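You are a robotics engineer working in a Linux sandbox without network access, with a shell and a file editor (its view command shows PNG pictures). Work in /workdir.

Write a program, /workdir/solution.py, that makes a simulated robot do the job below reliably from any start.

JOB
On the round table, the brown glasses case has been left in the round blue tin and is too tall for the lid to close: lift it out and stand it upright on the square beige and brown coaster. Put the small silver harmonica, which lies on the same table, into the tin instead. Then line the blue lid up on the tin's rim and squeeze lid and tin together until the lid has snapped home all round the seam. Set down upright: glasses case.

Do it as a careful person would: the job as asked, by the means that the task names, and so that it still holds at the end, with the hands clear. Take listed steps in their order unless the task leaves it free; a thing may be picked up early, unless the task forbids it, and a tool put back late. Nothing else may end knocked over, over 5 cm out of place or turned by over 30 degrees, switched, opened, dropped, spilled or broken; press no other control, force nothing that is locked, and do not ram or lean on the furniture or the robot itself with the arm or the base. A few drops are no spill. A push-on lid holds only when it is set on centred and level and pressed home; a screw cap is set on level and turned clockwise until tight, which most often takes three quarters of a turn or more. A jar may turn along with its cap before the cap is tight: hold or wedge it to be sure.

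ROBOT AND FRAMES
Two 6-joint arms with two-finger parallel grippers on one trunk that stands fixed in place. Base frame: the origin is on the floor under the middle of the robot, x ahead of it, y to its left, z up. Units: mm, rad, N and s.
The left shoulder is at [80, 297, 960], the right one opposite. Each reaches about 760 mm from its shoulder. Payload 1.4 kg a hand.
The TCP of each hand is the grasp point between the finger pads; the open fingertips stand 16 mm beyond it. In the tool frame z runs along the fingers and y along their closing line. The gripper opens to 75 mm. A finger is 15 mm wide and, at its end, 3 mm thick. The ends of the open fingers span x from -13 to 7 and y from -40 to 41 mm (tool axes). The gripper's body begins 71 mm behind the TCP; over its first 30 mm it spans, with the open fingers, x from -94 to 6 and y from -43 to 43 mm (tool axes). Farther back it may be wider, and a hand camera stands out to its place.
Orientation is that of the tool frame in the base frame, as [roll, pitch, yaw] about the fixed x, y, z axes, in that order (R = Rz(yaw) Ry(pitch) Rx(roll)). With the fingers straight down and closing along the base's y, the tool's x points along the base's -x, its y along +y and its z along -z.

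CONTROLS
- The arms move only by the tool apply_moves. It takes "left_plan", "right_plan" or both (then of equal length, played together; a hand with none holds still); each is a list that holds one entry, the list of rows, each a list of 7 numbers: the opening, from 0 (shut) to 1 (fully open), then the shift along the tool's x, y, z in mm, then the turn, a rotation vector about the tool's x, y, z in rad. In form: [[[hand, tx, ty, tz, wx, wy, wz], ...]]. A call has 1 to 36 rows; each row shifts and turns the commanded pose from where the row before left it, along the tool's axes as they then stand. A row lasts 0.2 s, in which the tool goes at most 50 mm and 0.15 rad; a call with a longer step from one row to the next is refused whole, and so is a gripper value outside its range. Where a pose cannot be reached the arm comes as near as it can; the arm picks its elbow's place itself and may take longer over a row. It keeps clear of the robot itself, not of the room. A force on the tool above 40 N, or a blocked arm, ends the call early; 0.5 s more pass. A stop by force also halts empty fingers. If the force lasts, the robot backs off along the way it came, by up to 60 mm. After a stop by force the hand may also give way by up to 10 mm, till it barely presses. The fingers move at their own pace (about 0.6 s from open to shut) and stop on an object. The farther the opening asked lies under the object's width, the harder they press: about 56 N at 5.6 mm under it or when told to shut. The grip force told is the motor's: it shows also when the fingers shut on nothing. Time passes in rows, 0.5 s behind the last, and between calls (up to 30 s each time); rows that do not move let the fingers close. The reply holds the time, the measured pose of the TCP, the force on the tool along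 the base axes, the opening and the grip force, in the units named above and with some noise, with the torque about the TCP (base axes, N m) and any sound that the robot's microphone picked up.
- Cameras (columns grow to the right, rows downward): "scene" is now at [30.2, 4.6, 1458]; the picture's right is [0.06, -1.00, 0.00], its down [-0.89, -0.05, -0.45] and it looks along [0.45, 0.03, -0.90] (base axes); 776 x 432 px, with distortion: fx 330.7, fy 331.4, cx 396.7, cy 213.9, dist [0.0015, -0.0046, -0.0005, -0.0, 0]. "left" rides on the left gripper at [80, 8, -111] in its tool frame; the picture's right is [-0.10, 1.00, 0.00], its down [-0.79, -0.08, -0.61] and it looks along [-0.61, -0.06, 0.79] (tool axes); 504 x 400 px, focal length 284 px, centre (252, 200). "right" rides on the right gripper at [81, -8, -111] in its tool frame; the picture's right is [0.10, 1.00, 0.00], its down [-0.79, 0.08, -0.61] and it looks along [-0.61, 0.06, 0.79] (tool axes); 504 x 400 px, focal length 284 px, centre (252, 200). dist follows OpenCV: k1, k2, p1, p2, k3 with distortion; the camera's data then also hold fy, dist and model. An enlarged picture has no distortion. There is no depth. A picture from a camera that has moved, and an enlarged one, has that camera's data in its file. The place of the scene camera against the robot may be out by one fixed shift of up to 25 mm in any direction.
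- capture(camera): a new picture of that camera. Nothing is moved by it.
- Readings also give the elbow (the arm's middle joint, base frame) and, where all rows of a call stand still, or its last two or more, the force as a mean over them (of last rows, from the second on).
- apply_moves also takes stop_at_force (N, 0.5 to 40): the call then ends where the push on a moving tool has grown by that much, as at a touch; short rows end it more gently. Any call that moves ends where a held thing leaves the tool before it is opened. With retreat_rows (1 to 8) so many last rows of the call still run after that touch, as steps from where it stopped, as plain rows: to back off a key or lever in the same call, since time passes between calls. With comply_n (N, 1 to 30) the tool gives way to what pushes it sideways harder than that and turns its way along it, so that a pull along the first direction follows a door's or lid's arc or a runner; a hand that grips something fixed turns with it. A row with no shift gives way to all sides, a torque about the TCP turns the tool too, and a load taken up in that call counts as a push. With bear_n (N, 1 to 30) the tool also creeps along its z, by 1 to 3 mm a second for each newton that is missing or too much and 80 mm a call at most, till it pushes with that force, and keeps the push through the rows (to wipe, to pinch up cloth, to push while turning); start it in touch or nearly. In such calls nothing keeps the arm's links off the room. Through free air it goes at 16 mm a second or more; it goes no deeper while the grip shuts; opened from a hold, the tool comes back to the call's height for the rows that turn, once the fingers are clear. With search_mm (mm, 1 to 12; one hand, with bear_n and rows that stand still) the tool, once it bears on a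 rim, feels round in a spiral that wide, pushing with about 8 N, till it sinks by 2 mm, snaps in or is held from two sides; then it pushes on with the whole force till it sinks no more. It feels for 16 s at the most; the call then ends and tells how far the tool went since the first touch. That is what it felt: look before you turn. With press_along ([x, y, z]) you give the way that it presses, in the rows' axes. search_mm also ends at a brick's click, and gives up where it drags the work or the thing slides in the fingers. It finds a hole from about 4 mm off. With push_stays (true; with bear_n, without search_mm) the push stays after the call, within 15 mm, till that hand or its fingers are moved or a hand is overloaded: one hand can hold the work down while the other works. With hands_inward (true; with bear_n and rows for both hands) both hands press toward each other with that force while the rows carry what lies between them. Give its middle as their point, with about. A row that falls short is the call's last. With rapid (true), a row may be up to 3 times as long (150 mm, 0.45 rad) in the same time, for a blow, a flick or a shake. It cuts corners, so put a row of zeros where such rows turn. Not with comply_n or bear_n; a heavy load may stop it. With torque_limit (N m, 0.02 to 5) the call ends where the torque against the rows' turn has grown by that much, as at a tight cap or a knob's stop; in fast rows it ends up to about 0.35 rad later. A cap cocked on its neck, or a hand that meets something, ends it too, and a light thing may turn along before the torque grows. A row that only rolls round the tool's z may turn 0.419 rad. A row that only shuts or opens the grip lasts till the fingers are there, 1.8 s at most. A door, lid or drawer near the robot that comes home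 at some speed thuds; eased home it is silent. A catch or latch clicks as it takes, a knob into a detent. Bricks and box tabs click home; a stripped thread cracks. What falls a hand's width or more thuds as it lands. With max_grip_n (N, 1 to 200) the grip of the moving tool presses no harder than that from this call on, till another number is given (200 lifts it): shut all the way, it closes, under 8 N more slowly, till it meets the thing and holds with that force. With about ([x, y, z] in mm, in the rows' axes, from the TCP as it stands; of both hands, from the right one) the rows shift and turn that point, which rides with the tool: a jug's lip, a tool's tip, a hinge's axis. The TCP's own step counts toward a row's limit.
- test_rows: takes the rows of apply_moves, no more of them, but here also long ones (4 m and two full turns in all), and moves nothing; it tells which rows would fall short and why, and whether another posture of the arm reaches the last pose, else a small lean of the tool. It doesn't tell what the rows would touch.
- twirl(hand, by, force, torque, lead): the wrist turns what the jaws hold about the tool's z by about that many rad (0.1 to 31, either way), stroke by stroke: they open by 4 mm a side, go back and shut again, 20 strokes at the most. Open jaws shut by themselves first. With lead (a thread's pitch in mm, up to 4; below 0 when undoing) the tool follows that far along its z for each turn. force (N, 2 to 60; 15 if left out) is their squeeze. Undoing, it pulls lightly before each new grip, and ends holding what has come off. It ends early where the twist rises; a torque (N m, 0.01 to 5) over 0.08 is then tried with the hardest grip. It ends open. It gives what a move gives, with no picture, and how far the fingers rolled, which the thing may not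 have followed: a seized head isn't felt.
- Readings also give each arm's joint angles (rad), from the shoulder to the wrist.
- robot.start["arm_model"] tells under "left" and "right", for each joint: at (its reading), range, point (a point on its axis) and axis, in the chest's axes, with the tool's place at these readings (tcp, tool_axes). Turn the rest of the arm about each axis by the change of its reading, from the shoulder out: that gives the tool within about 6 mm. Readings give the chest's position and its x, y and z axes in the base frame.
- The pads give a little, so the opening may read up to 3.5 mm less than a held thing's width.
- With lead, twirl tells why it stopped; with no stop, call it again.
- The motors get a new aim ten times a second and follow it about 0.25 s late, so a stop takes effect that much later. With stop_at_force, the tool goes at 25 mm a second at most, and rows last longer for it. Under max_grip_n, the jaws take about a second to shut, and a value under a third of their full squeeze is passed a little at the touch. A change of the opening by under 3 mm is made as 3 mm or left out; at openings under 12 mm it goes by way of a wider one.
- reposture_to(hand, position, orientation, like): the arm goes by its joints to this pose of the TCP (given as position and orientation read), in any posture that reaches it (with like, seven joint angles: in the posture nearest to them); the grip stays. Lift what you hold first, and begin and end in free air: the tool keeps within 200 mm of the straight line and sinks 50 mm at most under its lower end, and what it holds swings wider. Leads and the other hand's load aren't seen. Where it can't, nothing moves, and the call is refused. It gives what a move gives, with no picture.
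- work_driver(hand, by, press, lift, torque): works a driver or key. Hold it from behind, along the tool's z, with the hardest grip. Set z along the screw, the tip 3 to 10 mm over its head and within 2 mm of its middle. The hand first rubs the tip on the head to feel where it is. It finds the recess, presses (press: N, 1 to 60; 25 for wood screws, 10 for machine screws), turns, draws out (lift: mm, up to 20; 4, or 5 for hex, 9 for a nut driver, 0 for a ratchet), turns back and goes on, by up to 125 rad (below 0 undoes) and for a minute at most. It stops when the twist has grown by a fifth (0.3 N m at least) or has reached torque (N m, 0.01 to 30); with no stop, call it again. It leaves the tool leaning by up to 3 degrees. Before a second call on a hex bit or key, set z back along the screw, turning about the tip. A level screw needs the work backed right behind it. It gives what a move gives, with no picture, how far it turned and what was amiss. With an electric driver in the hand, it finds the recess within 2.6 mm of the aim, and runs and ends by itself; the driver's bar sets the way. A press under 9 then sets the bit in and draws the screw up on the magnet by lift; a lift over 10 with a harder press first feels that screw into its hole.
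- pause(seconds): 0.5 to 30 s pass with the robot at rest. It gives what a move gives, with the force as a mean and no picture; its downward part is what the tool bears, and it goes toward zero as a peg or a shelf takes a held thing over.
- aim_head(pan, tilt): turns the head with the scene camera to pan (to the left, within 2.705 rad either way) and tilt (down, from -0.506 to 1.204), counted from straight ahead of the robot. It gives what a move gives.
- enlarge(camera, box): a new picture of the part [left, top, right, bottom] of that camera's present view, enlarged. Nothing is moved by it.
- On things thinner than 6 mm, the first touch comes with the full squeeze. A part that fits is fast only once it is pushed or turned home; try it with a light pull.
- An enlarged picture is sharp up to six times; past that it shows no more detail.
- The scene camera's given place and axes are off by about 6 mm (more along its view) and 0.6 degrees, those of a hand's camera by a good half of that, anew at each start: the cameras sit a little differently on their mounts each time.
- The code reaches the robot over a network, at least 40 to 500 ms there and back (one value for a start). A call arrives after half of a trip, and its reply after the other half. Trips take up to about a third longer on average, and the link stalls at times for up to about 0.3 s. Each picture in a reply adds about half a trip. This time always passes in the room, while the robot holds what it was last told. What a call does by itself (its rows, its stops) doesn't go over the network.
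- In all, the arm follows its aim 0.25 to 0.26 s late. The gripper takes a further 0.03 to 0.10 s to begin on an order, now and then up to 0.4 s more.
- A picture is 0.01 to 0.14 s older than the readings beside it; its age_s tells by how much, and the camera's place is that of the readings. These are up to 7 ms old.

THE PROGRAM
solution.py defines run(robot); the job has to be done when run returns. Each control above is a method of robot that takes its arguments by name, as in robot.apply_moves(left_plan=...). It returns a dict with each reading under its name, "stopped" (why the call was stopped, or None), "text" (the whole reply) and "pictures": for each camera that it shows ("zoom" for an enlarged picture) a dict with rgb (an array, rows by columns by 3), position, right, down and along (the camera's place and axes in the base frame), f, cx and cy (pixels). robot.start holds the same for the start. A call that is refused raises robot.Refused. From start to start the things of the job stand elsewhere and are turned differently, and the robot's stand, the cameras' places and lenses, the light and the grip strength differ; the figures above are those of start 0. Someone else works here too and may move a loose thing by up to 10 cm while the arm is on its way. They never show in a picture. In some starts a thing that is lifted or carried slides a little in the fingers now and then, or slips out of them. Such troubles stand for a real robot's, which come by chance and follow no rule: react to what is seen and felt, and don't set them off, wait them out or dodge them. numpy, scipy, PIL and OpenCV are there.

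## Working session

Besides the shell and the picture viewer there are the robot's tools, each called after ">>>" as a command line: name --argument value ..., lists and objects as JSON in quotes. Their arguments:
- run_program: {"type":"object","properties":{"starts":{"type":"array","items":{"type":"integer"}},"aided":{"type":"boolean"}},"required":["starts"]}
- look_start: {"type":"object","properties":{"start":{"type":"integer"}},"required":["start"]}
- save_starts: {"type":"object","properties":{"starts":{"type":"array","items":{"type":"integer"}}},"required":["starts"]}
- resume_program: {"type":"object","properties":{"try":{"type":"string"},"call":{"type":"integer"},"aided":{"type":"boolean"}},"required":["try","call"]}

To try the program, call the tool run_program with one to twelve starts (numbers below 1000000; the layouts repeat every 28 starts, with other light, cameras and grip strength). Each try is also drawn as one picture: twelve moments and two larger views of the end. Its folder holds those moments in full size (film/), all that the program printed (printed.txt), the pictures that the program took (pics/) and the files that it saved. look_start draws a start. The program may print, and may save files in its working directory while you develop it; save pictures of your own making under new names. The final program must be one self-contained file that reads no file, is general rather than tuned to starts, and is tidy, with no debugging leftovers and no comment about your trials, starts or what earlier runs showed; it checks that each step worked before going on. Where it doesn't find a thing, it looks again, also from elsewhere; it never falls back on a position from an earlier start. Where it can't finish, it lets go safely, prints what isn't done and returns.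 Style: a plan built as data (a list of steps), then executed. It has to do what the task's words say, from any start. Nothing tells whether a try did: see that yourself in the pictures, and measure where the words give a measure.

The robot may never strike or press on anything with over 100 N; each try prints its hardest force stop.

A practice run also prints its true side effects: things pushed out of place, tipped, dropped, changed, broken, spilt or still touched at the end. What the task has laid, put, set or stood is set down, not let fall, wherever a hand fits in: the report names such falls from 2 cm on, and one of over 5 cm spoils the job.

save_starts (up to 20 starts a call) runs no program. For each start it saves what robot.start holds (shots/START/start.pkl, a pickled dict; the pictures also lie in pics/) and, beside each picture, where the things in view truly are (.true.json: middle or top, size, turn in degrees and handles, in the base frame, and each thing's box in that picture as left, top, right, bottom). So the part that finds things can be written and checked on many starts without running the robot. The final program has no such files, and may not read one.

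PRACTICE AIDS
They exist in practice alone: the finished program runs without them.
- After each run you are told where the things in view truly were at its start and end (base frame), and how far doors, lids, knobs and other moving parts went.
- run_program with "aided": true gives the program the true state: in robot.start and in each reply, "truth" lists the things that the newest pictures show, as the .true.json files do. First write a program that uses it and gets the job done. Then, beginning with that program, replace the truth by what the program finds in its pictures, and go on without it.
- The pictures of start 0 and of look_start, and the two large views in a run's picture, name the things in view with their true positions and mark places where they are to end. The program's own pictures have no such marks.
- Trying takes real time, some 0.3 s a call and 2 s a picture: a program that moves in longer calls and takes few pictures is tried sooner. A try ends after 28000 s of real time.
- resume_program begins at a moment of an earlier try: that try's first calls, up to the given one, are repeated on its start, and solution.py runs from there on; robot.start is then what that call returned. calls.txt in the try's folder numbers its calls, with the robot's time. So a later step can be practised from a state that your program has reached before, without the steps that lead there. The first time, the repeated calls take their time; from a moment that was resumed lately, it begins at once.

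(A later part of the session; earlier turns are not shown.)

```bash
cd /workdir; cat dev/p2_scene.py
```

```text
# ---------------------------------------------------------------------------- the table

# Half the width that a close look takes in, the turn after which a thing looks the same,
# the part of its outline that has to be matched, and how far it may lie from its place on the map.
Look = namedtuple("Look", "reach symmetry proof slack")
LOOKS = {"table": Look(300, 0, 0.4, 6.0), "lid": Look(120, 0, 0.6, 2.0), "tin": Look(130, 0, 0.6, 2.0),
         "coaster": Look(90, np.pi / 2, 0.55, 2.0), "case": Look(100, np.pi, 0.58, 3.0),
         "harmonica": Look(90, np.pi, 0.55, 2.5)}
THINGS = ("lid", "tin", "coaster", "case", "harmonica")
CLUTTER_HEIGHT = 150.0


def box_corners(size):
    return np.array([(x, y, z) for x in (-0.5, 0.5) for y in (-0.5, 0.5) for z in (0, 1)]) * size


def drum(radius, height):
    return np.vstack([radius * compass(36), radius * compass(36) + UP * height])


SOLIDS = {"table": drum(TABLE_RADIUS - 8, 0), "lid": drum(LID_RADIUS, LID_TOP), "tin": drum(TIN_RADIUS, TIN_HEIGHT),
          "coaster": box_corners([94, 94, COASTER_HEIGHT]), "case": box_corners(CASE_SIZE),
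          "harmonica": box_corners(HARMONICA_SIZE)}

# The radius and height of the cylinder behind which a thing hides others.
SCREENS = {"tin": (TIN_RADIUS + 1, TIN_HEIGHT + 1), "case": (34, 88), "lid": (LID_RADIUS, LID_TOP)}


def behind_cylinder(eye, points, foot, radius, height, hollow=False):
    """Which points an upright cylinder (or only its wall) hides from the eye."""
    rays = eye - points
    start = points[:, :2] - foot[:2]
    a, b = np.sum(rays[:, :2] ** 2, axis=1) + 1e-9, np.sum(start * rays[:, :2], axis=1)
    root = b ** 2 - a * (np.sum(start ** 2, axis=1) - radius ** 2)
    enter, leave = ((-b + sign * np.sqrt(np.maximum(root, 0))) / a for sign in (-1, 1))
    first = np.where(enter > 0, enter, leave if hollow else 0)
    low, high = (points[:, 2] + part * rays[:, 2] - foot[2] for part in (first, leave))
    return (root > 0) & (leave > 0) & (first < 1) & (low < height) & (high > 0)


def outside(*excesses):
    """The signed distance from a solid, given by how far a point exceeds each of its bounds."""
    excesses = np.array(excesses)
    return norm(np.maximum(excesses, 0), axis=0) + np.minimum(excesses.max(0), 0)


def candidates(name, view, camera, middle, reach, count=4):
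    """The likeliest places of a thing standing on the level of middle, within reach of it."""
    step = 5.0 * norm(middle - camera[:3, 3]) / view.focal
    line = np.arange(-reach, reach + 1, max(step, 4.0))
    shifts = np.array([(x, y) for x in line for y in line if np.hypot(x, y) <= reach])
    symmetry = LOOKS[name].symmetry
    best, yaws = np.zeros(len(shifts)), np.zeros(len(shifts))
    for yaw in np.arange(0, symmetry or 0.1, 7.5 * DEG):
        pose = standing(middle, yaw)
        seen = np.tile(inv(camera) @ pose, (len(shifts), 1, 1))
        seen[:, :3, 3] += shifts @ camera[:2, :3]
        edges = [edge._replace(points=edge.points[::2], tangents=edge.tangents[::2])
                 for edge in OUTLINES[name](apply(inv(pose), camera[:3, 3])) if len(edge.points)]
        scores = np.hstack([view.support(seen, edge) for edge in edges]).mean(1)
        yaws[scores > best] = yaw
        best = np.maximum(best, scores)
    result = []
    for _ in range(count):
        k = np.argmax(best)
        result.append(standing(middle + np.r_[shifts[k], 0], yaws[k]))
        best[norm(shifts - shifts[k], axis=1) < 25] = -1
    return result


class Table:
    """The map: where the things are, as seen by the head camera."""

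    def __init__(self, robot):
        self.robot = robot
        self.lens = robot.start["pictures"]["scene"]
        self.camera = None
        self.poses = {}
        self.overview, self.free_width = None, None
        self.lid_has_snapped = False

    @property
    def level(self):
        return self.poses["table"][2, 3]

    def place(self, name):
        return self.poses[name][:3, 3].copy()

    def is_on(self, pose, other, distance):
        return other in self.poses and norm(FLAT * (pose[:3, 3] - self.place(other))) < distance

    def near(self, name, other, distance):
        return name in self.poses and self.is_on(self.poses[name], other, distance)

    # -------- what is in the way

    def hidden(self, sighting, points):
        """Which points of a sighted thing lie behind another thing, or are blue against the blue tin."""
        eye = sighting.camera[:3, 3]
        result = np.zeros(len(points), bool)
        for name, (radius, height) in SCREENS.items():
            if name in self.poses and name != sighting.name:
                result |= behind_cylinder(eye, points, self.place(name), radius, height, hollow=name == "tin")
        if sighting.name == "table" and self.free_width is not None:
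            result |= self.width_at(points) < 15
        if sighting.name == "lid" and "tin" in self.poses:
            foot = self.place("tin")
            beyond = eye + (points - eye) * ((foot[2] - eye[2]) / (points[:, 2:] - eye[2]))
            result |= behind_cylinder(eye, beyond, foot, TIN_RADIUS + 2, TIN_HEIGHT + 1, hollow=True)
        return result

    def map_clutter(self):
        """Mark what is neither a known thing nor of the table's colour, glare allowed for."""
        view = self.overview
        masks = {name: view.mask(apply(inv(self.camera) @ pose, SOLIDS[name]), 4) for name, pose in self.poses.items()}
        top = masks.pop("table")
        known = np.any(list(masks.values()), axis=0)
        tint, light = (cv2.medianBlur(view.channels[name], 5) for name in ("blue", "light"))
        tint, light = (values - np.median(values[top & ~known]) for values in (tint, light))
        odd = ((tint > 0.33) | ((light > 0.27) & (tint < 0.03))) & ~known
        odd = cv2.morphologyEx(odd.astype(np.uint8), cv2.MORPH_OPEN, np.ones((13, 13)))
        odd = cv2.morphologyEx(odd, cv2.MORPH_CLOSE, np.ones((21, 21)))
        pixel = norm(self.place("table") - self.camera[:3, 3]) / view.focal
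        free, within = (cv2.distanceTransform(mask, cv2.DIST_L2, 3) for mask in (1 - odd, odd))
        self.free_width = pixel * (free - within)

    def width_at(self, points):
        """How far from any clutter the head camera sees these points."""
        pixels = np.clip(self.overview.pixels(apply(inv(self.camera), points)), 0, self.overview.size - 1).astype(int)
        return self.free_width[pixels[..., 1], pixels[..., 0]]

    def clutter_distance(self, points):
        """Clutter stands on the table, so it shows both at a point in it and at the foot of that point."""
        local = points - self.place("table")
        return np.max([self.width_at(points), self.width_at(points * FLAT + UP * self.level),
                       norm(local[..., :2], axis=-1) - TABLE_RADIUS, local[..., 2] - CLUTTER_HEIGHT], axis=0)

    def clearance(self, points, without=()):
        """How far points are from the surfaces that things lie on, from things that stand up, and from clutter."""
        below, beside = [points[..., 2] - self.level], [np.full(points.shape[:-1], np.inf)]
        for name in set(self.poses) - {"table", *without}:
            x, y, z = np.moveaxis(apply(inv(self.poses[name]), points), -1, 0)
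            radius = np.hypot(x, y)
            if name == "tin":
                below.append(outside(radius - TIN_RADIUS, z - TIN_FLOOR))
                beside.append(outside(np.abs(radius - TIN_RADIUS) - 1, z - TIN_HEIGHT))
            elif name == "lid":
                below.append(outside(radius - LID_RADIUS, z - LID_TOP))
                beside.append(outside(radius - KNOB_WIDTH / 2, z - LID_HEIGHT))
            else:
                length, width, height = SOLIDS[name].max(0)
                distance = outside(np.abs(x) - length, np.abs(y) - width, z - height)
                (below if name == "coaster" else beside).append(distance)
        return np.min(below, axis=0), np.min(beside, axis=0), self.clutter_distance(points)

    # -------- finding things

    def picture(self, middle, reach):
        """An enlarged picture from the head camera of what lies within reach of middle."""
        x, y, depth = apply(inv(self.camera), middle)
        centre = np.array([self.lens["cx"], self.lens["cy"]]) + self.lens["f"] * np.array([x, y]) / depth
        half = self.lens["f"] * reach / depth
        size = self.lens["rgb"].shape[1::-1]
        box = np.r_[np.clip(centre - half, 0, size), np.clip(centre + half, 0, size)]
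        return View(self.robot.enlarge(camera="scene", box=[int(v) for v in box])["pictures"]["zoom"])

    def best_of(self, name, view, camera, guesses, doubt=None, reaches=NARROWING, hidden=None):
        """Fit a thing from several guesses, by default upright on their level; gives None if none is borne out."""
        if doubt is None:
            doubt = spread(8 * FLAT, UP * (8 * DEG if LOOKS[name].symmetry else 0))
        best, most = None, 10
        for guess in guesses:
            fit = refine(lambda x: [Sighting(name, view, camera, nudged(guess, x))],
                         np.zeros(6), doubt, np.zeros(6), reaches, hidden or self.hidden)
            pose, score = nudged(guess, fit.values), fit.matched.get(name, 0) * share(fit, name)
            has_colour = name != "case" or view.is_brown(inv(camera) @ pose)
            if share(fit, name) >= LOOKS[name].proof and has_colour and score > most:
                best, most = pose, score
        return best

    def note(self, name, pose):
        """Put a thing on the map if it has been found; tells whether it has."""
        if pose is not None:
            self.poses[name] = pose
        return pose is not None

    def find_table(self, pan, tilt):
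        """Find the table by the lid and the tin, and set the head camera's frame square with it."""
        self.robot.aim_head(pan=pan, tilt=tilt)
        width, height = self.lens["rgb"].shape[1::-1]
        box = [int(v) for v in (0.2 * width, 0.15 * height, 0.8 * width, 0.85 * height)]
        view = View(self.robot.enlarge(camera="scene", box=box)["pictures"]["zoom"])
        self.camera, self.poses = view.camera, {}
        eye, ahead = self.camera[:3, 3], self.camera[:3, 2]
        middles = [eye + ahead * (level - eye[2]) / ahead[2] for level in (580, 660, 740)]
        guesses = [guess for middle in middles for guess in candidates("lid", view, self.camera, middle, 400, 2)]
        if not self.note("lid", self.best_of("lid", view, self.camera, guesses, spread(30, 0))):
            return False
        for name, reach in (("tin", 420), ("table", 260)):
            guesses = candidates(name, view, self.camera, self.place("lid"), reach)
            if not self.note(name, self.best_of(name, view, self.camera, guesses)):
                return False
        self.square_up()
        return True

    def square_up(self):
        """Correct the camera's frame so that the tin and the lid stand on one level plane."""
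        views = {name: self.picture(self.place(name) + 30 * UP, LOOKS[name].reach) for name in ("tin", "lid")}
        poses, pivot = dict(self.poses), frame(self.place("table"))

        def model(x):
            camera = nudged(pivot, x[..., :6]) @ inv(pivot) @ self.camera
            return [Sighting(name, views[name], camera, nudged(poses[name], x[..., 6 * k:6 * k + 6]))
                    for k, name in enumerate(views, 1)]

        doubt = np.r_[np.diag(spread(8 * UP, 0.6 * DEG * FLAT)), np.tile(np.diag(spread(5 * FLAT, 0)), 2)]
        values = refine(model, np.zeros(18), np.diag(doubt), np.zeros(18), hidden=self.hidden).values
        for sighting in model(values):
            self.poses[sighting.name] = sighting.pose
        self.camera = sighting.camera

    def supports(self, name):
        """Where a thing may stand: the middle of each surface and how far that reaches."""
        raised = {"case": [("tin", TIN_FLOOR, 70), ("coaster", COASTER_HEIGHT, 50)],
                  "harmonica": [("tin", TIN_FLOOR, 75), ("lid", LID_TOP - 1.5, 85)],
                  "lid": [("tin", LID_SEAT, 20)]}.get(name, [])
        return [(self.place("table"), TABLE_RADIUS - 25)] + [
            (self.place(other) + height * UP, reach) for other, height, reach in raised if other in self.poses]

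    def level_at(self, name, position):
        """The height of the surface on which a thing at this position stands."""
        return max((middle[2] for middle, reach in self.supports(name) if norm((position - middle)[:2]) < reach + 15),
                   default=self.level)

    def sweep(self, name, view, camera, hidden=None):
        """Look for a thing all over the table in one view."""
        guesses = [guess for middle, reach in self.supports(name)
                   for guess in candidates(name, view, camera, middle, reach)
                   if abs(self.level_at(name, guess[:3, 3]) - middle[2]) < 1
                   and not (name == "harmonica" and self.is_on(guess, "coaster", COASTER_FACE / 2))]
        return self.best_of(name, view, camera, guesses, hidden=hidden)

    def confirm(self, name, guess):
        """Take a close look at where a thing should be, and note its pose if it is there."""
        if guess is None:
            return False
        guess = standing(guess[:3, 3] * FLAT + UP * self.level_at(name, guess[:3, 3]), yaw_of(guess))
        view = self.picture(guess[:3, 3] + 30 * UP, LOOKS[name].reach)
        guesses = [guess @ frame((shift, 0, 0)) for shift in ((0, -14, 14, -28, 28) if name == "harmonica" else [0])]
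        return self.note(name, self.best_of(name, view, self.camera, guesses, reaches=(14, 10, 6, 4, 3, 3)))

    def survey(self):
        """Find every thing anew; gives the names of those that the head camera does not see."""
        self.overview = self.picture(self.place("table"), LOOKS["table"].reach)
        was_in_tin = self.near("harmonica", "tin", TIN_RADIUS)
        for name in THINGS:
            if name == "harmonica" and was_in_tin and self.near("lid", "tin", TIN_RADIUS):
                self.poses[name] = shifted(self.poses["tin"], TIN_FLOOR * UP)
            elif not self.confirm(name, self.poses.pop(name, None)):
                self.confirm(name, self.sweep(name, self.overview, self.camera))
        self.map_clutter()
        return [name for name in THINGS if name not in self.poses]
```

```bash
cd /workdir; cat dev/p1_vision.py
```

```text
"""Swap the glasses case in the tin for the harmonica, then close the tin.

The things are found by fitting their outlines to edges in the pictures. The head camera
maps the table; each hand measures its own true pose against that map before it acts.
Units are mm, rad and N. A frame is a 4 x 4 matrix; a thing's origin is the middle of its foot.
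"""
import re
from collections import namedtuple
from contextlib import contextmanager
from itertools import product

import cv2
import numpy as np
from numpy.linalg import inv, norm
from scipy.linalg import block_diag
from scipy.spatial.transform import Rotation

DEG = np.pi / 180
UP = np.array([0.0, 0.0, 1.0])
FLAT = np.array([1.0, 1.0, 0.0])

TABLE_RADIUS = 260.0
TIN_RADIUS, TIN_HEIGHT, TIN_FLOOR = 97.3, 85.0, 4.0
LID_RADIUS, LID_TOP, LID_HEIGHT, KNOB_WIDTH = 100.4, 18.5, 34.0, 20.0
LID_PROFILE = np.array([(LID_RADIUS, 1.0), (LID_RADIUS, 13.0), (98.5, 16.5), (95.0, LID_TOP)])
LID_SEAT = 72.0
COASTER_FACE, COASTER_HEIGHT = 90.4, 5.0
CASE_SIZE = np.array([76.0, 44.0, 90.0])
HARMONICA_SIZE = np.array([102.0, 28.0, 21.0])
FULL_GAP = 75.0


class Trouble(Exception):
    """A step did not work out as expected."""


# ---------------------------------------------------------------------------- geometry

def frame(position=(0, 0, 0), axes=None):
    result = np.eye(4)
    result[:3, 3] = position
    if axes is not None:
        result[:3, :3] = axes
    return result


def turn(vector):
    return Rotation.from_rotvec(vector).as_matrix()


def standing(position, yaw=0.0):
    return frame(position, turn(UP * yaw))


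def yaw_of(pose):
    return np.arctan2(pose[1, 0], pose[0, 0])


def apply(pose, points):
    return np.asarray(points, float) @ pose[:3, :3].T + pose[:3, 3]


def shifted(pose, shift):
    return frame(shift) @ pose


def nudged(pose, change):
    """The pose shifted by change[:3] and turned by change[3:] about its own origin."""
    change = np.asarray(change, float)
    result = np.tile(pose, change.shape[:-1] + (1, 1))
    result[..., :3, 3] += change[..., :3]
    result[..., :3, :3] = turn(change[..., 3:]) @ pose[..., :3, :3]
    return result


def change_between(start, end):
    """The change for which nudged(start, change) is end."""
    spin = Rotation.from_matrix(end[:3, :3] @ start[:3, :3].T).as_rotvec()
    return np.r_[end[:3, 3] - start[:3, 3], spin]


def is_small(change, tolerance):
    """Whether a change is within so many mm, and half as many degrees."""
    return norm(change[:3]) < tolerance and norm(change[3:]) < (0.5 + tolerance / 2) * DEG


def spread(shift, spin):
    """The covariance of a change, from standard deviations: one for all axes or one for each."""
    return np.diag(np.r_[np.broadcast_to(shift, 3), np.broadcast_to(spin, 3)].astype(float) ** 2 + 1e-12)


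def unit(vectors):
    return vectors / (norm(vectors, axis=-1, keepdims=True) + 1e-12)


def compass(count):
    """Level unit vectors, evenly spaced all round."""
    angles = np.linspace(0, 2 * np.pi, count, endpoint=False)
    return np.c_[np.cos(angles), np.sin(angles), np.zeros(count)]


# ---------------------------------------------------------------------------- outlines
# An outline is what an eye at a given place (in the thing's frame) sees of a thing: edges,
# each with its kind of contrast, its points, their tangents and the model's slack in mm.

Edge = namedtuple("Edge", "kind points tangents slack")


def polyline(corners, counts):
    points, tangents = [], []
    for start, end, count in zip(corners, corners[1:], counts):
        points.append(start + np.linspace(0.14, 0.86, count)[:, None] * (end - start))
        tangents.append(np.tile(unit(end - start), (count, 1)))
    return np.vstack(points), np.vstack(tangents)


def rectangle(length, width, height, counts):
    signs = np.array([(1, -1, 1), (1, 1, 1), (-1, 1, 1), (-1, -1, 1), (1, -1, 1)])
    return polyline(signs * [length / 2, width / 2, height], counts * 2)


def lathe(profile, eye, count=72):
    """The outline of a round, flat thing with a profile of (radius, height) pairs."""
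    out = compass(count)
    points = profile[None, :, :1] * out[:, None] + profile[None, :, 1:] * UP
    rays = points - eye
    widest = np.argmax(np.einsum("ijk,ik->ij", rays, out) / np.abs(rays[..., 2]), axis=1)
    return points[np.arange(count), widest], np.cross(UP, out)


def silhouette(cloud, eye, count=48):
    """The outline of a convex thing, given by points on its surface."""
    ahead = unit(cloud.mean(0) - eye)
    across = unit(np.cross(ahead, [0.3, 1.0, 0.1]))
    rays = cloud - eye
    flat = 1000 * np.c_[rays @ across, rays @ np.cross(ahead, across)] / (rays @ ahead)[:, None]
    hull = cv2.convexHull(flat.astype(np.float32), returnPoints=False, clockwise=True)[:, 0]
    hull = np.r_[hull, hull[0]]
    way = np.r_[0, np.cumsum(norm(np.diff(flat[hull], axis=0), axis=1))]
    marks = np.linspace(0, way[-1], count, endpoint=False)

    def at(place):
        return np.array([np.interp(place, way[:-1], axis, period=way[-1]) for axis in cloud[hull[:-1]].T]).T

    return at(marks), unit(at(marks + way[-1] / 100) - at(marks - way[-1] / 100))


def rounded_box(size, radius):
    """Points on the surface of a box with rounded edges."""
    index = np.arange(600) + 0.5
    height = 1 - index / 300
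    ring = np.sqrt(1 - height ** 2)
    ball = np.c_[ring * np.cos(2.39996 * index), ring * np.sin(2.39996 * index), height]
    return np.sign(ball) * (np.array(size) / 2 - radius) + radius * ball + UP * size[2] / 2


CASE_SKIN = rounded_box((81.0, 47.0, 93.0), 21.0)


def tin_outline(eye):
    out = compass(72)
    along = np.cross(UP, out)
    near = np.sum(out * unit(eye - TIN_RADIUS * out), axis=1) > 0.15
    return [Edge("rim", TIN_RADIUS * out + UP * TIN_HEIGHT, along, 0.3),
            Edge("blue", TIN_RADIUS * out[near], along[near], 0.4)]


def lid_outline(eye):
    return [Edge("blue", *lathe(LID_PROFILE, eye), 0.4)]


def table_outline(eye):
    profile = np.array([(TABLE_RADIUS - 2, 0.0), (TABLE_RADIUS + 2, -8.0), (TABLE_RADIUS - 2, -16.0)])
    return [Edge("any", *lathe(profile, eye, 96), 3.0)]


def coaster_outline(eye):
    return [Edge("bright", *rectangle(COASTER_FACE, COASTER_FACE, COASTER_HEIGHT, [10, 10]), 0.4)]


def harmonica_outline(eye):
    return [Edge("bright", *rectangle(98.0, 25.0, 18.5, [6, 12]), 1.5)]


def case_outline(eye):
    return [Edge("brown", *silhouette(CASE_SKIN, eye), 1.5)]


def fingers_outline(eye):
    """The tips of the fully open fingers, in the tool frame."""
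    corners = np.array([(-29.8, 37.5, -15), (-5.7, 37.5, 15.7), (6.3, 37.5, 16), (6.3, 40.3, 16), (6.3, 44.7, -8)])
    return [Edge("any", *polyline(corners * [1, side, 1], [12, 6, 4, 10]), 0.2) for side in (1, -1)]


OUTLINES = {"table": table_outline, "tin": tin_outline, "lid": lid_outline, "coaster": coaster_outline,
            "harmonica": harmonica_outline, "case": case_outline, "fingers": fingers_outline}


# ---------------------------------------------------------------------------- pictures

# For each kind of edge: the channel that falls across it, outward, and by how much at least.
CONTRASTS = {"blue": ("blue", 0.12), "bright": ("red", 0.18), "brown": ("brown", 0.08)}
DIRECTIONS = 16


class View:
    """A picture without distortion, with the camera's frame as the robot reads it."""

    def __init__(self, picture):
        axes = np.array([picture["right"], picture["down"], picture["along"]], float).T
        self.camera = frame(picture["position"], Rotation.from_matrix(axes).as_matrix())
        self.focal = picture["f"]
        self.centre = np.array([picture["cx"], picture["cy"]]) - 0.5
        self.rgb = np.asarray(picture["rgb"])
        self.size = np.array(self.rgb.shape[1::-1])
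        smooth = cv2.GaussianBlur(self.rgb.astype(np.float32), (0, 0), 0.7) + 12
        red, green, blue = np.log(smooth).transpose(2, 0, 1)
        light = np.log(smooth.mean(2))
        self.channels = {"light": light, "red": np.ascontiguousarray(red), "blue": blue - red,
                         "brown": red - green - 0.2 * light}
        self.maps = {}

    def pixels(self, points):
        """Where points given in the camera's frame show."""
        return self.centre + self.focal * points[..., :2] / np.maximum(points[..., 2:], 1)

    def inside(self, pixels):
        return np.all((pixels > 4) & (pixels < self.size - 5), axis=-1)

    def mask(self, corners, margin):
        """The pixels that a convex solid covers, given its corners in the camera's frame."""
        mask = np.zeros(self.rgb.shape[:2], np.uint8)
        cv2.fillConvexPoly(mask, cv2.convexHull(self.pixels(corners).astype(np.int32)), 1)
        return cv2.dilate(mask, np.ones((2 * margin + 1,) * 2)) > 0

    def trace(self, seen, edge):
        """Pixels and outward normals of an edge; seen is the thing's frame (or many) in the camera's."""
        axes = np.swapaxes(seen[..., :3, :3], -1, -2)
        points = edge.points @ axes + seen[..., None, :3, 3]
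        pixels = self.pixels(points)
        along = unit(self.pixels(points + 0.1 * edge.tangents @ axes) - pixels)
        return pixels, along[..., ::-1] * [-1, 1]

    def sample(self, channel, pixels):
        pixels = pixels.astype(np.float32)
        return cv2.remap(self.channels[channel], pixels[..., 0], pixels[..., 1], cv2.INTER_LINEAR,
                         borderMode=cv2.BORDER_REPLICATE)

    def is_brown(self, seen):
        """Whether the picture is as brown within the case's outline as round it, or browner."""
        pixels = self.trace(seen, case_outline(inv(seen)[:3, 3])[0])[0]
        rings = pixels.mean(0) + np.multiply.outer([0.3, 0.6, 1.15, 1.3], pixels - pixels.mean(0))
        values = self.sample("brown", rings)
        return np.median(values[:2]) > np.median(values[2:]) - 0.04

    def nearest_edges(self, kind, pixels, normals, reach):
        """How far along each normal the likeliest edge lies, and how clear it is (0 to 1)."""
        steps = np.arange(-reach - 3, reach + 3.01, 0.5)
        line = pixels[:, None] + steps[None, :, None] * normals[:, None]
        side = 1.5 * normals[:, None, ::-1] * [1, -1]

        def profile(channel):
            return sum(self.sample(channel, line + k * side) for k in (-1, 0, 1)) / 3

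        def fall(channel, least):
            values = profile(channel)
            return (values[:, 4:-8] - values[:, 8:-4]) / least

        strength = fall(*CONTRASTS[kind]) if kind in CONTRASTS else np.hypot(fall("light", 0.15), fall("blue", 0.12))
        if kind == "rim":
            light = profile("light")
            ridge = light[:, 6:-6] - np.maximum(light[:, 2:-10], light[:, 10:-2])
            strength = 0.3 * strength + np.maximum(ridge / 0.1, 0)
        steps, rows = steps[6:-6], np.arange(len(pixels))
        best = np.argmax(np.minimum(strength, 2 + 0.3 * strength) * np.exp(-0.5 * (steps / reach) ** 2), axis=1)
        for _ in range(3):
            middle = np.clip(best, 1, len(steps) - 2)
            before, peak, after = (strength[rows, middle + k] for k in (-1, 0, 1))
            best = middle - 1 + np.argmax([before, peak, after], axis=0)
        fine = np.clip(0.5 * (after - before) / np.maximum(2 * peak - before - after, 1e-6), -1, 1)
        return steps[middle] + 0.5 * fine, np.clip(peak - 0.4, 0, 1)

    def edge_map(self, kind):
        """For each direction, at half size: how clear an edge of this kind lies close by (0 to 1)."""
        if kind not in self.maps:
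            def falls(channel, least):
                slope = [cv2.Sobel(self.channels[channel], cv2.CV_32F, *order) / 4 for order in ((1, 0), (0, 1))]
                floor = 0.6 * np.hypot(*slope)
                return np.array([cv2.max(-x * slope[0] - y * slope[1] - floor, 0.0)
                                 for x, y, _ in compass(DIRECTIONS).tolist()]) / (0.4 * least)

            def widened(layer):
                layer = cv2.dilate(np.clip(cv2.blur(layer, (2, 2)) - 0.4, 0, 1), np.ones((5, 5)))
                return cv2.GaussianBlur(layer[::2, ::2], (0, 0), 1)

            if kind in CONTRASTS:
                layers = falls(*CONTRASTS[kind])
            else:
                layers = np.maximum(falls("light", 0.15), falls("blue", 0.12))
                layers = np.maximum(layers, np.roll(layers, DIRECTIONS // 2, axis=0))
            self.maps[kind] = np.array([widened(layer) for layer in layers])
        return self.maps[kind]

    def support(self, seen, edge):
        """For many frames of a thing in the camera's: how well the picture bears out each point of an edge."""
        pixels, normals = self.trace(seen, edge)
        direction = np.round(np.arctan2(normals[..., 1], normals[..., 0]) * DIRECTIONS / (2 * np.pi)).astype(int)
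        cells = np.round(np.clip(pixels, 0, self.size - 2) / 2).astype(int)
        values = self.edge_map(edge.kind)[direction % DIRECTIONS, cells[..., 1], cells[..., 0]]
        return np.where(self.inside(pixels), values, 0.25)


# ---------------------------------------------------------------------------- fitting
# A model maps unknowns (one vector, or many as rows) to a list of sightings. A fit holds the best
# values with their covariance, and counts for each thing its matched and its visible outline points.

Sighting = namedtuple("Sighting", "name view camera pose")
Fit = namedtuple("Fit", "values covariance matched visible")
NARROWING = (8, 5, 4, 3, 3)


def visible_edges(sighting, hidden):
    """The parts of an outline that lie in the picture and that the test hidden does not rule out."""
    seen = inv(sighting.camera) @ sighting.pose
    edges = []
    for edge in OUTLINES[sighting.name](inv(seen)[:3, 3]):
        if len(edge.points):
            keep = sighting.view.inside(sighting.view.trace(seen, edge)[0])
            if hidden:
                keep &= ~hidden(sighting, apply(sighting.pose, edge.points))
            if keep.any():
                edges.append(edge._replace(points=edge.points[keep], tangents=edge.tangents[keep]))
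    return edges


def refine(model, mean, covariance, values, reaches=NARROWING, hidden=None):
    """Robust least squares on the distances of outline points from the edges within each reach (pixels) in turn."""
    stiffness = inv(covariance)
    steps = 1e-3 * np.sqrt(np.diag(covariance))
    for reach in reaches:
        parts, names = [], []
        varied = model(values + np.diag(steps))
        for sighting, other in zip(model(values), varied):
            view, seen = sighting.view, inv(sighting.camera) @ sighting.pose
            for edge in visible_edges(sighting, hidden):
                pixels, normals = view.trace(seen, edge)
                slack = np.hypot(0.8, edge.slack * view.focal / apply(seen, edge.points)[:, 2])
                offsets, clarity = view.nearest_edges(edge.kind, pixels, normals, int(max(reach, 2 * slack.mean())))
                moved = view.trace(inv(other.camera) @ other.pose, edge)[0] - pixels
                parts.append(np.c_[offsets, clarity, slack, np.sum(moved * normals, axis=-1).T / steps])
                names += [sighting.name] * len(pixels)
        if not parts:
            return Fit(mean, covariance, {}, {})
        data = np.vstack(parts)
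        (offsets, clarity, slack), slopes = data[:, :3].T, data[:, 3:]
        change = np.zeros(len(values))
        for width in np.geomspace(reach / 2, reach / 6, 5):
            scale = np.maximum(width, slack)
            weights = clarity / (scale + (offsets - slopes @ change) ** 2 / scale) ** 2
            normal = slopes.T @ (slopes * weights[:, None]) + stiffness
            change = np.linalg.solve(normal, slopes.T @ (weights * offsets) + stiffness @ (mean - values))
        values = values + change
    good = (np.abs(offsets - slopes @ change) < 1.6 * slack) & (clarity > 0.3)
    names = np.array(names)
    return Fit(values, inv(normal), {name: int(good[names == name].sum()) for name in set(names)},
               {name: int(np.sum(names == name)) for name in set(names)})


def support(model, values, centre, hidden):
    """For each row of values: how many of the outline points that show at centre the pictures bear out."""
    total = np.zeros(len(values))
    for sighting, many in zip(model(centre), model(values)):
        seen = inv(many.camera) @ many.pose
        for edge in visible_edges(sighting, hidden):
            total += sighting.view.support(seen, edge).sum(-1)
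    return total


def search(model, mean, covariance, hidden=None, draws=2500):
    """Draw guesses from the prior, breed the best of them and refine a few distinct ones."""
    random = np.random.default_rng(0)
    root = np.linalg.cholesky(covariance)
    guesses = random.normal(size=(draws, len(mean))) * 1.2
    for width in (0.45, 0.2, 0.0):
        scores = support(model, mean + guesses @ root.T, mean, hidden) - 0.3 * np.sum(guesses ** 2, axis=1)
        best = guesses[np.argsort(-scores)[:40]]
        guesses = np.vstack([best, np.repeat(best, 25, axis=0) + width * random.normal(size=(1000, len(mean)))])
    starts = [np.zeros(len(mean)), best[0], best[np.argmax(norm(best - best[0], axis=1))]]
    fits = [refine(model, mean, covariance, mean + root @ start, hidden=hidden) for start in starts]
    return max(fits, key=lambda fit: sum(fit.matched.values()) - 0.3 * norm(inv(root) @ (fit.values - mean)) ** 2)


def share(fit, name):
    """The part of a thing's visible outline that a fit matched."""
    return fit.matched.get(name, 0) / max(fit.visible.get(name, 0), 1)
```

```bash
cd /workdir; head -c 5000 runs/028_start7010/calls.txt; echo; cat dev/dbg.py; cat dev/build.sh; ls dev
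```

```text
1 2.2 s apply_moves
2 4.7 s apply_moves
3 5.9 s aim_head
4 6.0 s enlarge
5 6.8 s enlarge
6 7.0 s enlarge
7 7.2 s enlarge
8 7.4 s enlarge
9 7.6 s enlarge
10 8.0 s enlarge
11 8.6 s enlarge
12 9.1 s enlarge
13 12.8 s apply_moves
14 12.9 s enlarge
15 13.2 s capture
16 17.4 s apply_moves
17 20.6 s apply_moves
18 20.7 s enlarge
19 21.0 s capture
20 24.8 s apply_moves
21 33.5 s apply_moves
22 33.6 s capture
23 36.5 s apply_moves
24 36.6 s capture
25 38.9 s apply_moves
26 39.0 s capture
27 41.5 s apply_moves
28 41.6 s capture
29 43.3 s apply_moves
30 43.4 s capture
31 48.0 s apply_moves
32 49.0 s apply_moves
33 51.3 s apply_moves
34 53.3 s apply_moves
35 56.9 s apply_moves
36 57.0 s capture
37 59.0 s apply_moves
38 59.1 s capture
39 60.9 s apply_moves
40 64.5 s apply_moves
41 66.8 s apply_moves
42 68.5 s apply_moves
43 71.0 s apply_moves
44 72.8 s apply_moves
45 74.6 s apply_moves
46 75.8 s apply_moves
47 78.5 s apply_moves
48 84.1 s apply_moves
49 84.2 s enlarge
50 84.4 s enlarge
51 84.6 s enlarge
52 84.8 s enlarge
53 85.0 s enlarge
54 85.2 s enlarge
55 85.8 s enlarge
56 94.3 s apply_moves
57 94.4 s capture
58 97.6 s apply_moves
59 100.6 s apply_moves
60 103.7 s apply_moves
61 103.8 s capture
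62 106.2 s apply_moves
63 108.6 s apply_moves
64 110.9 s apply_moves
65 111.0 s capture
66 113.2 s apply_moves
67 115.7 s apply_moves
68 115.8 s capture
69 118.4 s apply_moves
70 120.8 s apply_moves
71 126.1 s apply_moves
72 126.2 s enlarge
73 126.4 s enlarge
74 126.5 s enlarge
75 126.7 s enlarge
76 126.9 s enlarge
77 127.1 s enlarge
78 135.4 s apply_moves
79 135.5 s capture
80 139.8 s apply_moves
81 140.0 s capture
82 142.3 s apply_moves
83 142.4 s capture
84 144.4 s apply_moves
85 144.5 s capture
86 147.0 s apply_moves
87 149.0 s apply_moves
88 150.8 s apply_moves
89 156.1 s apply_moves
90 156.2 s enlarge
91 156.4 s enlarge
92 156.6 s enlarge
93 156.8 s enlarge
94 157.0 s enlarge
95 157.2 s enlarge
96 164.9 s apply_moves
97 165.0 s capture
98 169.5 s apply_moves
99 171.9 s apply_moves
100 172.0 s capture
101 174.2 s apply_moves
102 174.4 s capture
103 176.4 s apply_moves
104 176.5 s capture
105 179.1 s apply_moves
106 184.1 s apply_moves
107 184.2 s enlarge
108 184.4 s enlarge
109 184.7 s enlarge
110 184.8 s enlarge
111 185.0 s enlarge
112 185.2 s enlarge
113 192.8 s apply_moves
114 192.9 s capture
115 197.7 s apply_moves
116 200.1 s apply_moves
117 200.2 s capture
118 202.5 s apply_moves
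119 202.6 s capture
120 204.6 s apply_moves
121 204.7 s capture
122 207.4 s apply_moves
123 209.8 s apply_moves
124 212.4 s apply_moves
125 217.3 s apply_moves
126 217.4 s enlarge
127 217.6 s enlarge
128 217.8 s enlarge
129 218.0 s enlarge
130 218.2 s enlarge
131 218.4 s enlarge
132 226.2 s apply_moves
133 226.3 s capture
134 231.1 s apply_moves
135 233.7 s apply_moves
136 233.8 s capture
137 235.8 s apply_moves
138 237.7 s apply_moves
139 237.8 s capture
140 240.0 s apply_moves
141 240.2 s capture
142 242.8 s apply_moves
143 245.2 s apply_moves
144 250.0 s apply_moves
145 250.2 s enlarge
146 250.4 s enlarge
147 250.6 s enlarge
148 250.8 s enlarge
149 251.0 s enlarge
150 251.2 s enlarge
151 258.5 s apply_moves
152 258.6 s capture
153 263.3 s apply_moves
154 265.1 s apply_moves
155 265.2 s capture
156 267.3 s apply_moves
157 269.3 s apply_moves
158 270.9 s apply_moves
159 271.1 s capture
160 273.1 s apply_moves
161 273.2 s capture
162 275.5 s apply_moves
163 277.0 s apply_moves
164 278.2 s apply_moves
165 283.0 s apply_moves
166 283.2 s enlarge
167 283.4 s enlarge
168 283.5 s enlarge
169 283.7 s enlarge
170 283.9 s enlarge
171 284.1 s enlarge
172 288.1 s apply_moves
173 289.6 s apply_moves
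174 293.7 s apply_moves
175 293.8 s capture
176 298.8 s apply_moves
177 301.2 s apply_moves
178 303.9 s apply_moves
179 304.0 s capture
180 306.2 s apply_moves
181 308.2 s apply_moves
182 308.4 s capture
183 310.2 s apply_moves
184 311.9 s apply_moves
185 313.5 s apply_moves
186 318.4 s apply_moves
187 318.5 s enlarge
188 318.7 s enlarge
189 318.9 s enlarge
190 319.1 s enlarge
191 319.3 s enlarge
192 319.5 s enlarge
193 323.1 s apply_moves
194 324.5 s apply_moves
195 325.8 s apply_moves
196 329.6 s apply_moves
197 329.7 s capture
198 335.2 s apply_moves
199 338.2 s apply_moves
200 338.3 s capture
201 340.1 s apply_moves
202 341.6 s apply_moves
203 343.2 s apply_moves
204 343.3 s capture
205 344.8 s apply_moves
206 346.2 s apply_moves
207 347.7 s apply_moves
208 347.8 s capture
209 349.3 s apply_moves
210 351.1 s apply_moves
211 352.7 s apply_moves
212 358.0 s apply_moves
213 358.1 s enlarge
214 358.3 s enlarge
215 358.5 s enlarge
216 358.7 s enlarge
217 358.9 s enlarge
218 359.1 s enlarge
219 361.8 s enlarge
220 361.9 s enlarge
221 362.1 s enlarge
222 362.4 s enlarge
223 362.6 s enlarge
224 362.8 s enlarge
225 365.6 s enlarge
226 365.8 s enlarge
227 366.0 s enlarge
228 366.2 s enlarge
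229 366.4 s enlarge
230 366.6 s enlarge
231 369.3 s enlarge
232 369.5 s enlarge
233 369.7 s enlarge
234 369.9 s enlarge
235 370.1 s enlarge
236 370.3 s enlarge
237 373.0 s e


# ======== dev harness
import pickle, time
np.set_printoptions(precision=1, suppress=True, linewidth=170)
TRUE = {}
_print = print
def print(*a):
    with open("dbg.txt", "a") as f: _print(*a, file=f)
    if str(a[0]).startswith(("Trouble", "Not done", "The job")): _print(*a)
NAMES = {"tin": "biscuit tin", "lid": "lid", "coaster": "coaster", "case": "glasses case", "harmonica": "harmonica"}
COUNT = [0]
LM = {"case": "coaster", "harmonica": "tin", "lid": "tin"}
def draw(view, sightings, hidden, tag):
    im = np.ascontiguousarray(view.rgb.copy())
    for s in sightings:
        if s.view is not view: continue
        for e in visible_edges(s, hidden):
            for u, v in view.trace(inv(s.camera) @ s.pose, e)[0]:
                cv2.circle(im, (int(round(u * 4)), int(round(v * 4))), 4, (255, 0, 0), -1, cv2.LINE_AA, 2)
    COUNT[0] += 1
    cv2.putText(im, f"{COUNT[0]} {tag}", (4, 16), 0, 0.55, (255, 255, 0), 1)
    cv2.imwrite(f"o{COUNT[0]:02d}.png", im[:, :, ::-1])
    return COUNT[0]
def vec(v): return np.r_[v[:3], np.degrees(v[3:])]
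def _debug(self, view, sightings, fit, hidden, far=None):
    k = draw(view, sightings, hidden, self.side)
    if far: draw(far, sightings, hidden, "head")
    e = fit.values[:6]
    print(f" look#{k} {self.side[0]}", vec(self.coordinates(nudged(self.reading, e))), "err", vec(e),
          " ".join(f"{n[:3]}{fit.matched[n]}/{fit.visible[n]}" for n in fit.visible))
    if far:
        p = sightings[0].pose; q = sightings[-1].pose; t = TRUE.get("lid"); u = TRUE.get("biscuit tin")
        print("    LID off", p[:3, 3] + 17 * p[:3, 2] - 17 * UP - q[:3, 3], "axis", np.degrees(p[:2, 2]), "TRUE", t and u and (np.array(t["centre"]) - [*u["centre"][:2], 677], t["tilt"], u["centre"][:2]))
def _report(job, missing):
    t = job.table; o = t.place("tin") if "tin" in t.poses else np.zeros(3)
    k = draw(t.overview, [Sighting(n, t.overview, t.camera, p) for n, p in t.poses.items()], t.hidden, "survey")
    im = cv2.imread(f"o{k:02d}.png"); im[np.abs(t.free_width) < 2] = (0, 255, 0); cv2.imwrite(f"o{k:02d}.png", im)
    print(f"SURVEY#{k} tin", o, " ".join(f"{n[:3]} {p[:3, 3] - o} {yaw_of(p) / DEG:.0f}" for n, p in t.poses.items() if n not in ("tin", "table")), "missing", missing)
    if TRUE:
        u = np.array([*TRUE["biscuit tin"]["centre"][:2], 660])
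        print("   TRUE tin", u, " ".join(f"{n[:3]} {np.r_[TRUE[m]['centre'][:2], TRUE[m]['foot_top_z'][0]] - u} {TRUE[m]['yaw']:.0f}/{TRUE[m]['tilt']}" for n, m in NAMES.items() if n != "tin" and m in TRUE))
    keep(t, *job.hands)
Job.report = _report
_pick = Job.pick
def pick(job, name, way):
    h = way.hand
    print(f"PICK {name} {h.side} cost {way.cost:.0f} gap {way.gap}", vec(h.coordinates(job.table.poses[name] @ way.hold)), "off", way.hold[:3, 3], "goal", way.goal[:3, 3], round(yaw_of(way.goal) / DEG), "twist", round((yaw_of(way.hold) - yaw_of(way.settled)) / DEG), "leeway", h.leeway(job.table.poses[name] @ way.hold), h.leeway(job.table.poses[way.landmark] @ way.goal @ way.settled))
    _pick(job, name, way)
    print("    gripped gap", h.gap, "grip change", vec(change_between(inv(way.settled), h.grip)))
Job.pick = pick
_cal = Hand.calibrate
def cal(h):
    m = h.mount; _cal(h); print("    calibrated", h.calibrated, vec(change_between(m, h.mount)))
Hand.calibrate = cal
_run = run
def run(robot):
    robot = Spy(robot)
    try: _run(robot)
    finally: robot.save()
Hand.debug = _debug
class Spy:
    def __init__(s, robot):
        s.r = robot; s.start = robot.start; s.Refused = robot.Refused; s.note(robot.start); s.n = 0; s.log = []; s.loud = False
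    def note(s, r):
        for t in r.get("truth") or []:
            if isinstance(t, dict) and "centre" in t and "key" not in t["name"]: TRUE[t["name"]] = t
    def __getattr__(s, name):
        f = getattr(s.r, name)
        def call(**k):
            r = f(**k); s.n += 1; s.note(r)
            s.log.append((name, k, {a: b for a, b in r.items() if a != "truth"}, dict(TRUE)))
            if name == "apply_moves":
                extra = [l for l in r["text"].split("\n") if l.strip() and not l.startswith(("time_s", "left", "right", "chest", "head"))]
                for h in ("left", "right"):
                    if h + "_plan" in k and (s.loud or extra or r["stopped"]):
                        print(f"  c{s.n} t{r['time_s']:.0f} {h[0]} p", np.array(r[h + "_position"]), "F", np.array(r[h + "_contact_force"]), "gap", r[h + "_finger_gap"], r[h + "_grasp_force"], r["stopped"] or "", extra or "")
            return r
        return call
    def save(s): pickle.dump(s.log, open("log.pkl", "wb")); pickle.dump(s.start, open("start.pkl", "wb"))
def tell(robot, *names):
    robot.capture(camera="scene")
    for n in names:
        t = TRUE.get(NAMES[n]); print("   TRUE", n, t and (t["centre"], t["yaw"], t["tilt"], t["foot_top_z"]))
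def keep(table, *hands):
    pickle.dump((table.poses, table.camera, dict(table.lens), [{k: v for k, v in h.__dict__.items() if k not in ("robot", "table")} for h in hands]), open(f"state{table.robot.n}.pkl", "wb"))
def restore(robot, path):
    poses, camera, lens, hs = pickle.load(open(path, "rb"))
    table = Table.__new__(Table); table.robot, table.poses, table.camera, table.lens = robot, poses, camera, lens
    hands = []
    for d in hs:
        h = Hand.__new__(Hand); h.__dict__.update(d); h.robot, h.table = robot, table; hands.append(h)
    return table, hands
#!/bin/bash
# ./build.sh dbg.py [eN.py] -> dev build;  ./build.sh -> clean build
cd /workdir/dev
if [ $# -eq 0 ]; then cat p1_vision.py p2_scene.py p3_hand.py p4_job.py | grep -v '# DEV$' > ../solution.py
else cat p1_vision.py p2_scene.py p3_hand.py p4_job.py "$@" > ../solution.py; fi
python3 -m py_compile ../solution.py
a1.py
a2.py
a3.py
a4.py
bak
build.sh
chk.py
dat.py
data
dbg.py
e1.py
e2.py
e3.py
e4.py
e5.py
e6.py
e7.py
ed.py
f1.py
fake.py
fin.py
fk.py
g1.py
g10.py
g11.py
g12.py
g13.py
g14.py
g2.py
g3.py
g4.py
g5.py
g6.py
g7.py
g8.py
g9.py
kin0.py
lg.py
mkdata.py
ov.py
p1_vision.py
p2_scene.py
p3_hand.py
p4_job.py
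poses.pkl
r1.py
r2.py
replay.py
s2.py
seq.py
show.py
slide.py
sm.py
t.py
t1.py
t2.py
t3.py
t4.py
u1.py
u2.py
u3.py
u4.py
u5.py
u6.py
u7.py
v1.py
v2.py
v3.py
v4.py
v5.py
v6.py
vis.py
xlib.py
```

```bash
cd /workdir/dev; python3 - <<'E'
import cv2,numpy as np
d="/workdir/runs/028_start7010/pics/"
names=["009_zoom","026_left","028_left","031_left","033_left","035_left","043_left","046_left","061_zoom","070_left","075_left","080_left","084_left","089_zoom","101_left","104_left"]
ims=[]
for n in names:
    im=cv2.resize(cv2.imread(d+n+".png"),(480,380),interpolation=cv2.INTER_AREA); cv2.putText(im,n,(4,18),0,0.6,(0,255,255),2); ims.append(im)
cv2.imwrite("/workdir/pics/v.png",np.vstack([np.hstack(ims[i:i+4]) for i in range(0,16,4)]))
E
cat lg.py; cat chk.py; cat u7.py
```

```text
import sys,pickle,numpy as np
np.set_printoptions(precision=1, suppress=True, linewidth=200)
L=pickle.load(open(f"/workdir/runs/{sys.argv[1]}/log.pkl","rb"))
a,b=int(sys.argv[2]),int(sys.argv[3])
names=sys.argv[4:]
for i,(n,k,r,T) in enumerate(L,1):
    if not a<=i<=b: continue
    tr=" ".join(f"{m[:4]}{np.array(T[m]['centre'])}/{T[m]['tilt']}" for m in T if any(x in m for x in names))
    if n=="apply_moves":
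        h="left" if "left_plan" in k else "right"
        rows=np.array(k[h+"_plan"][0])
        print(i,f"t{r['time_s']:.0f}",h[0],len(rows),"op%.2f"%rows[0,0],"sum",rows[:,1:4].sum(0),"p",np.array(r[h+"_position"]),"F",np.array(r[h+"_contact_force"]),"gap",r[h+"_finger_gap"],(r["stopped"] or "")[:60],r.get("heard") or "",tr)
    else: print(i,n,k.get("camera",""),tr)
import sys,glob,pickle,numpy as np
# final true state + slips/moves, one line a start
for run in sys.argv[1:]:
  for d in sorted(glob.glob(f"/workdir/runs/{int(run):03d}_start*"), key=lambda s:int(s.split('start')[1])):
    L=open(d+"/dbg.txt").read().split("\n")
    t=[l for l in L if l.startswith("   TRUE")]
    costs=[l.split()[4] for l in L if l.startswith("PICK")]
    print(d.split("_")[-1],"costs",",".join(costs),t[-1][t[-1].index("lid"):].replace("  "," ") if t else "", [l for l in L if l.startswith(("The job","Not done"))][-1][:12])
from dat import *
import dat
from multiprocessing import Pool
np.set_printoptions(precision=0)
real=crowding
def show(w,pose):
    if w is None: return "None"
    c=w.hand.coordinates(pose@w.hold)
    return f"{w.hand.side[0]} c{w.cost:.0f} g{w.gap} y{c[3]/DEG:.0f} t{c[4]/DEG:.0f} tw{((yaw_of(w.hold)-yaw_of(w.settled))/DEG+180)%360-180:.0f} o{w.hold[0,3]:.0f} lee{w.hand.leeway(pose@w.hold)[0]:.0f}"
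def one(f):
    recs=pickle.load(open(f,"rb")); res=[]
    for fn in (lambda *a:0,real):
        dat.crowding=fn
        job=Job.__new__(Job); job.table=t=table_of(recs[0]); job.hands=[]
        for r in recs[1:3]:
            h=hand_of(r,recs); h.table=t; h.error=r["error"]; job.hands.append(h)
        out=[]
        job.transfer=lambda n,w:(out.append(n[:3]+" "+show(w,t.poses[n])),w and t.poses.__setitem__(n,t.poses[w.landmark]@w.goal))
        if not job.harmonica_is_in_reach(): job.fetch_harmonica()
        job.stand_case(); job.stow_harmonica(); job.transfer('lid',job.plan('lid','tin',SEAT_GOALS))
        res.append(out)
    return f[-13:-4],[(a,b) for a,b in zip(*res) if a!=b]
fs={int(f.split("start")[1][:-4])%28:f for f in files("0*")}
print("layouts missing",set(range(28))-set(fs))
with Pool(2) as p:
    for n,o in p.imap(one,[fs[k] for k in sorted(fs)]):
        if o: print(n,o)
```

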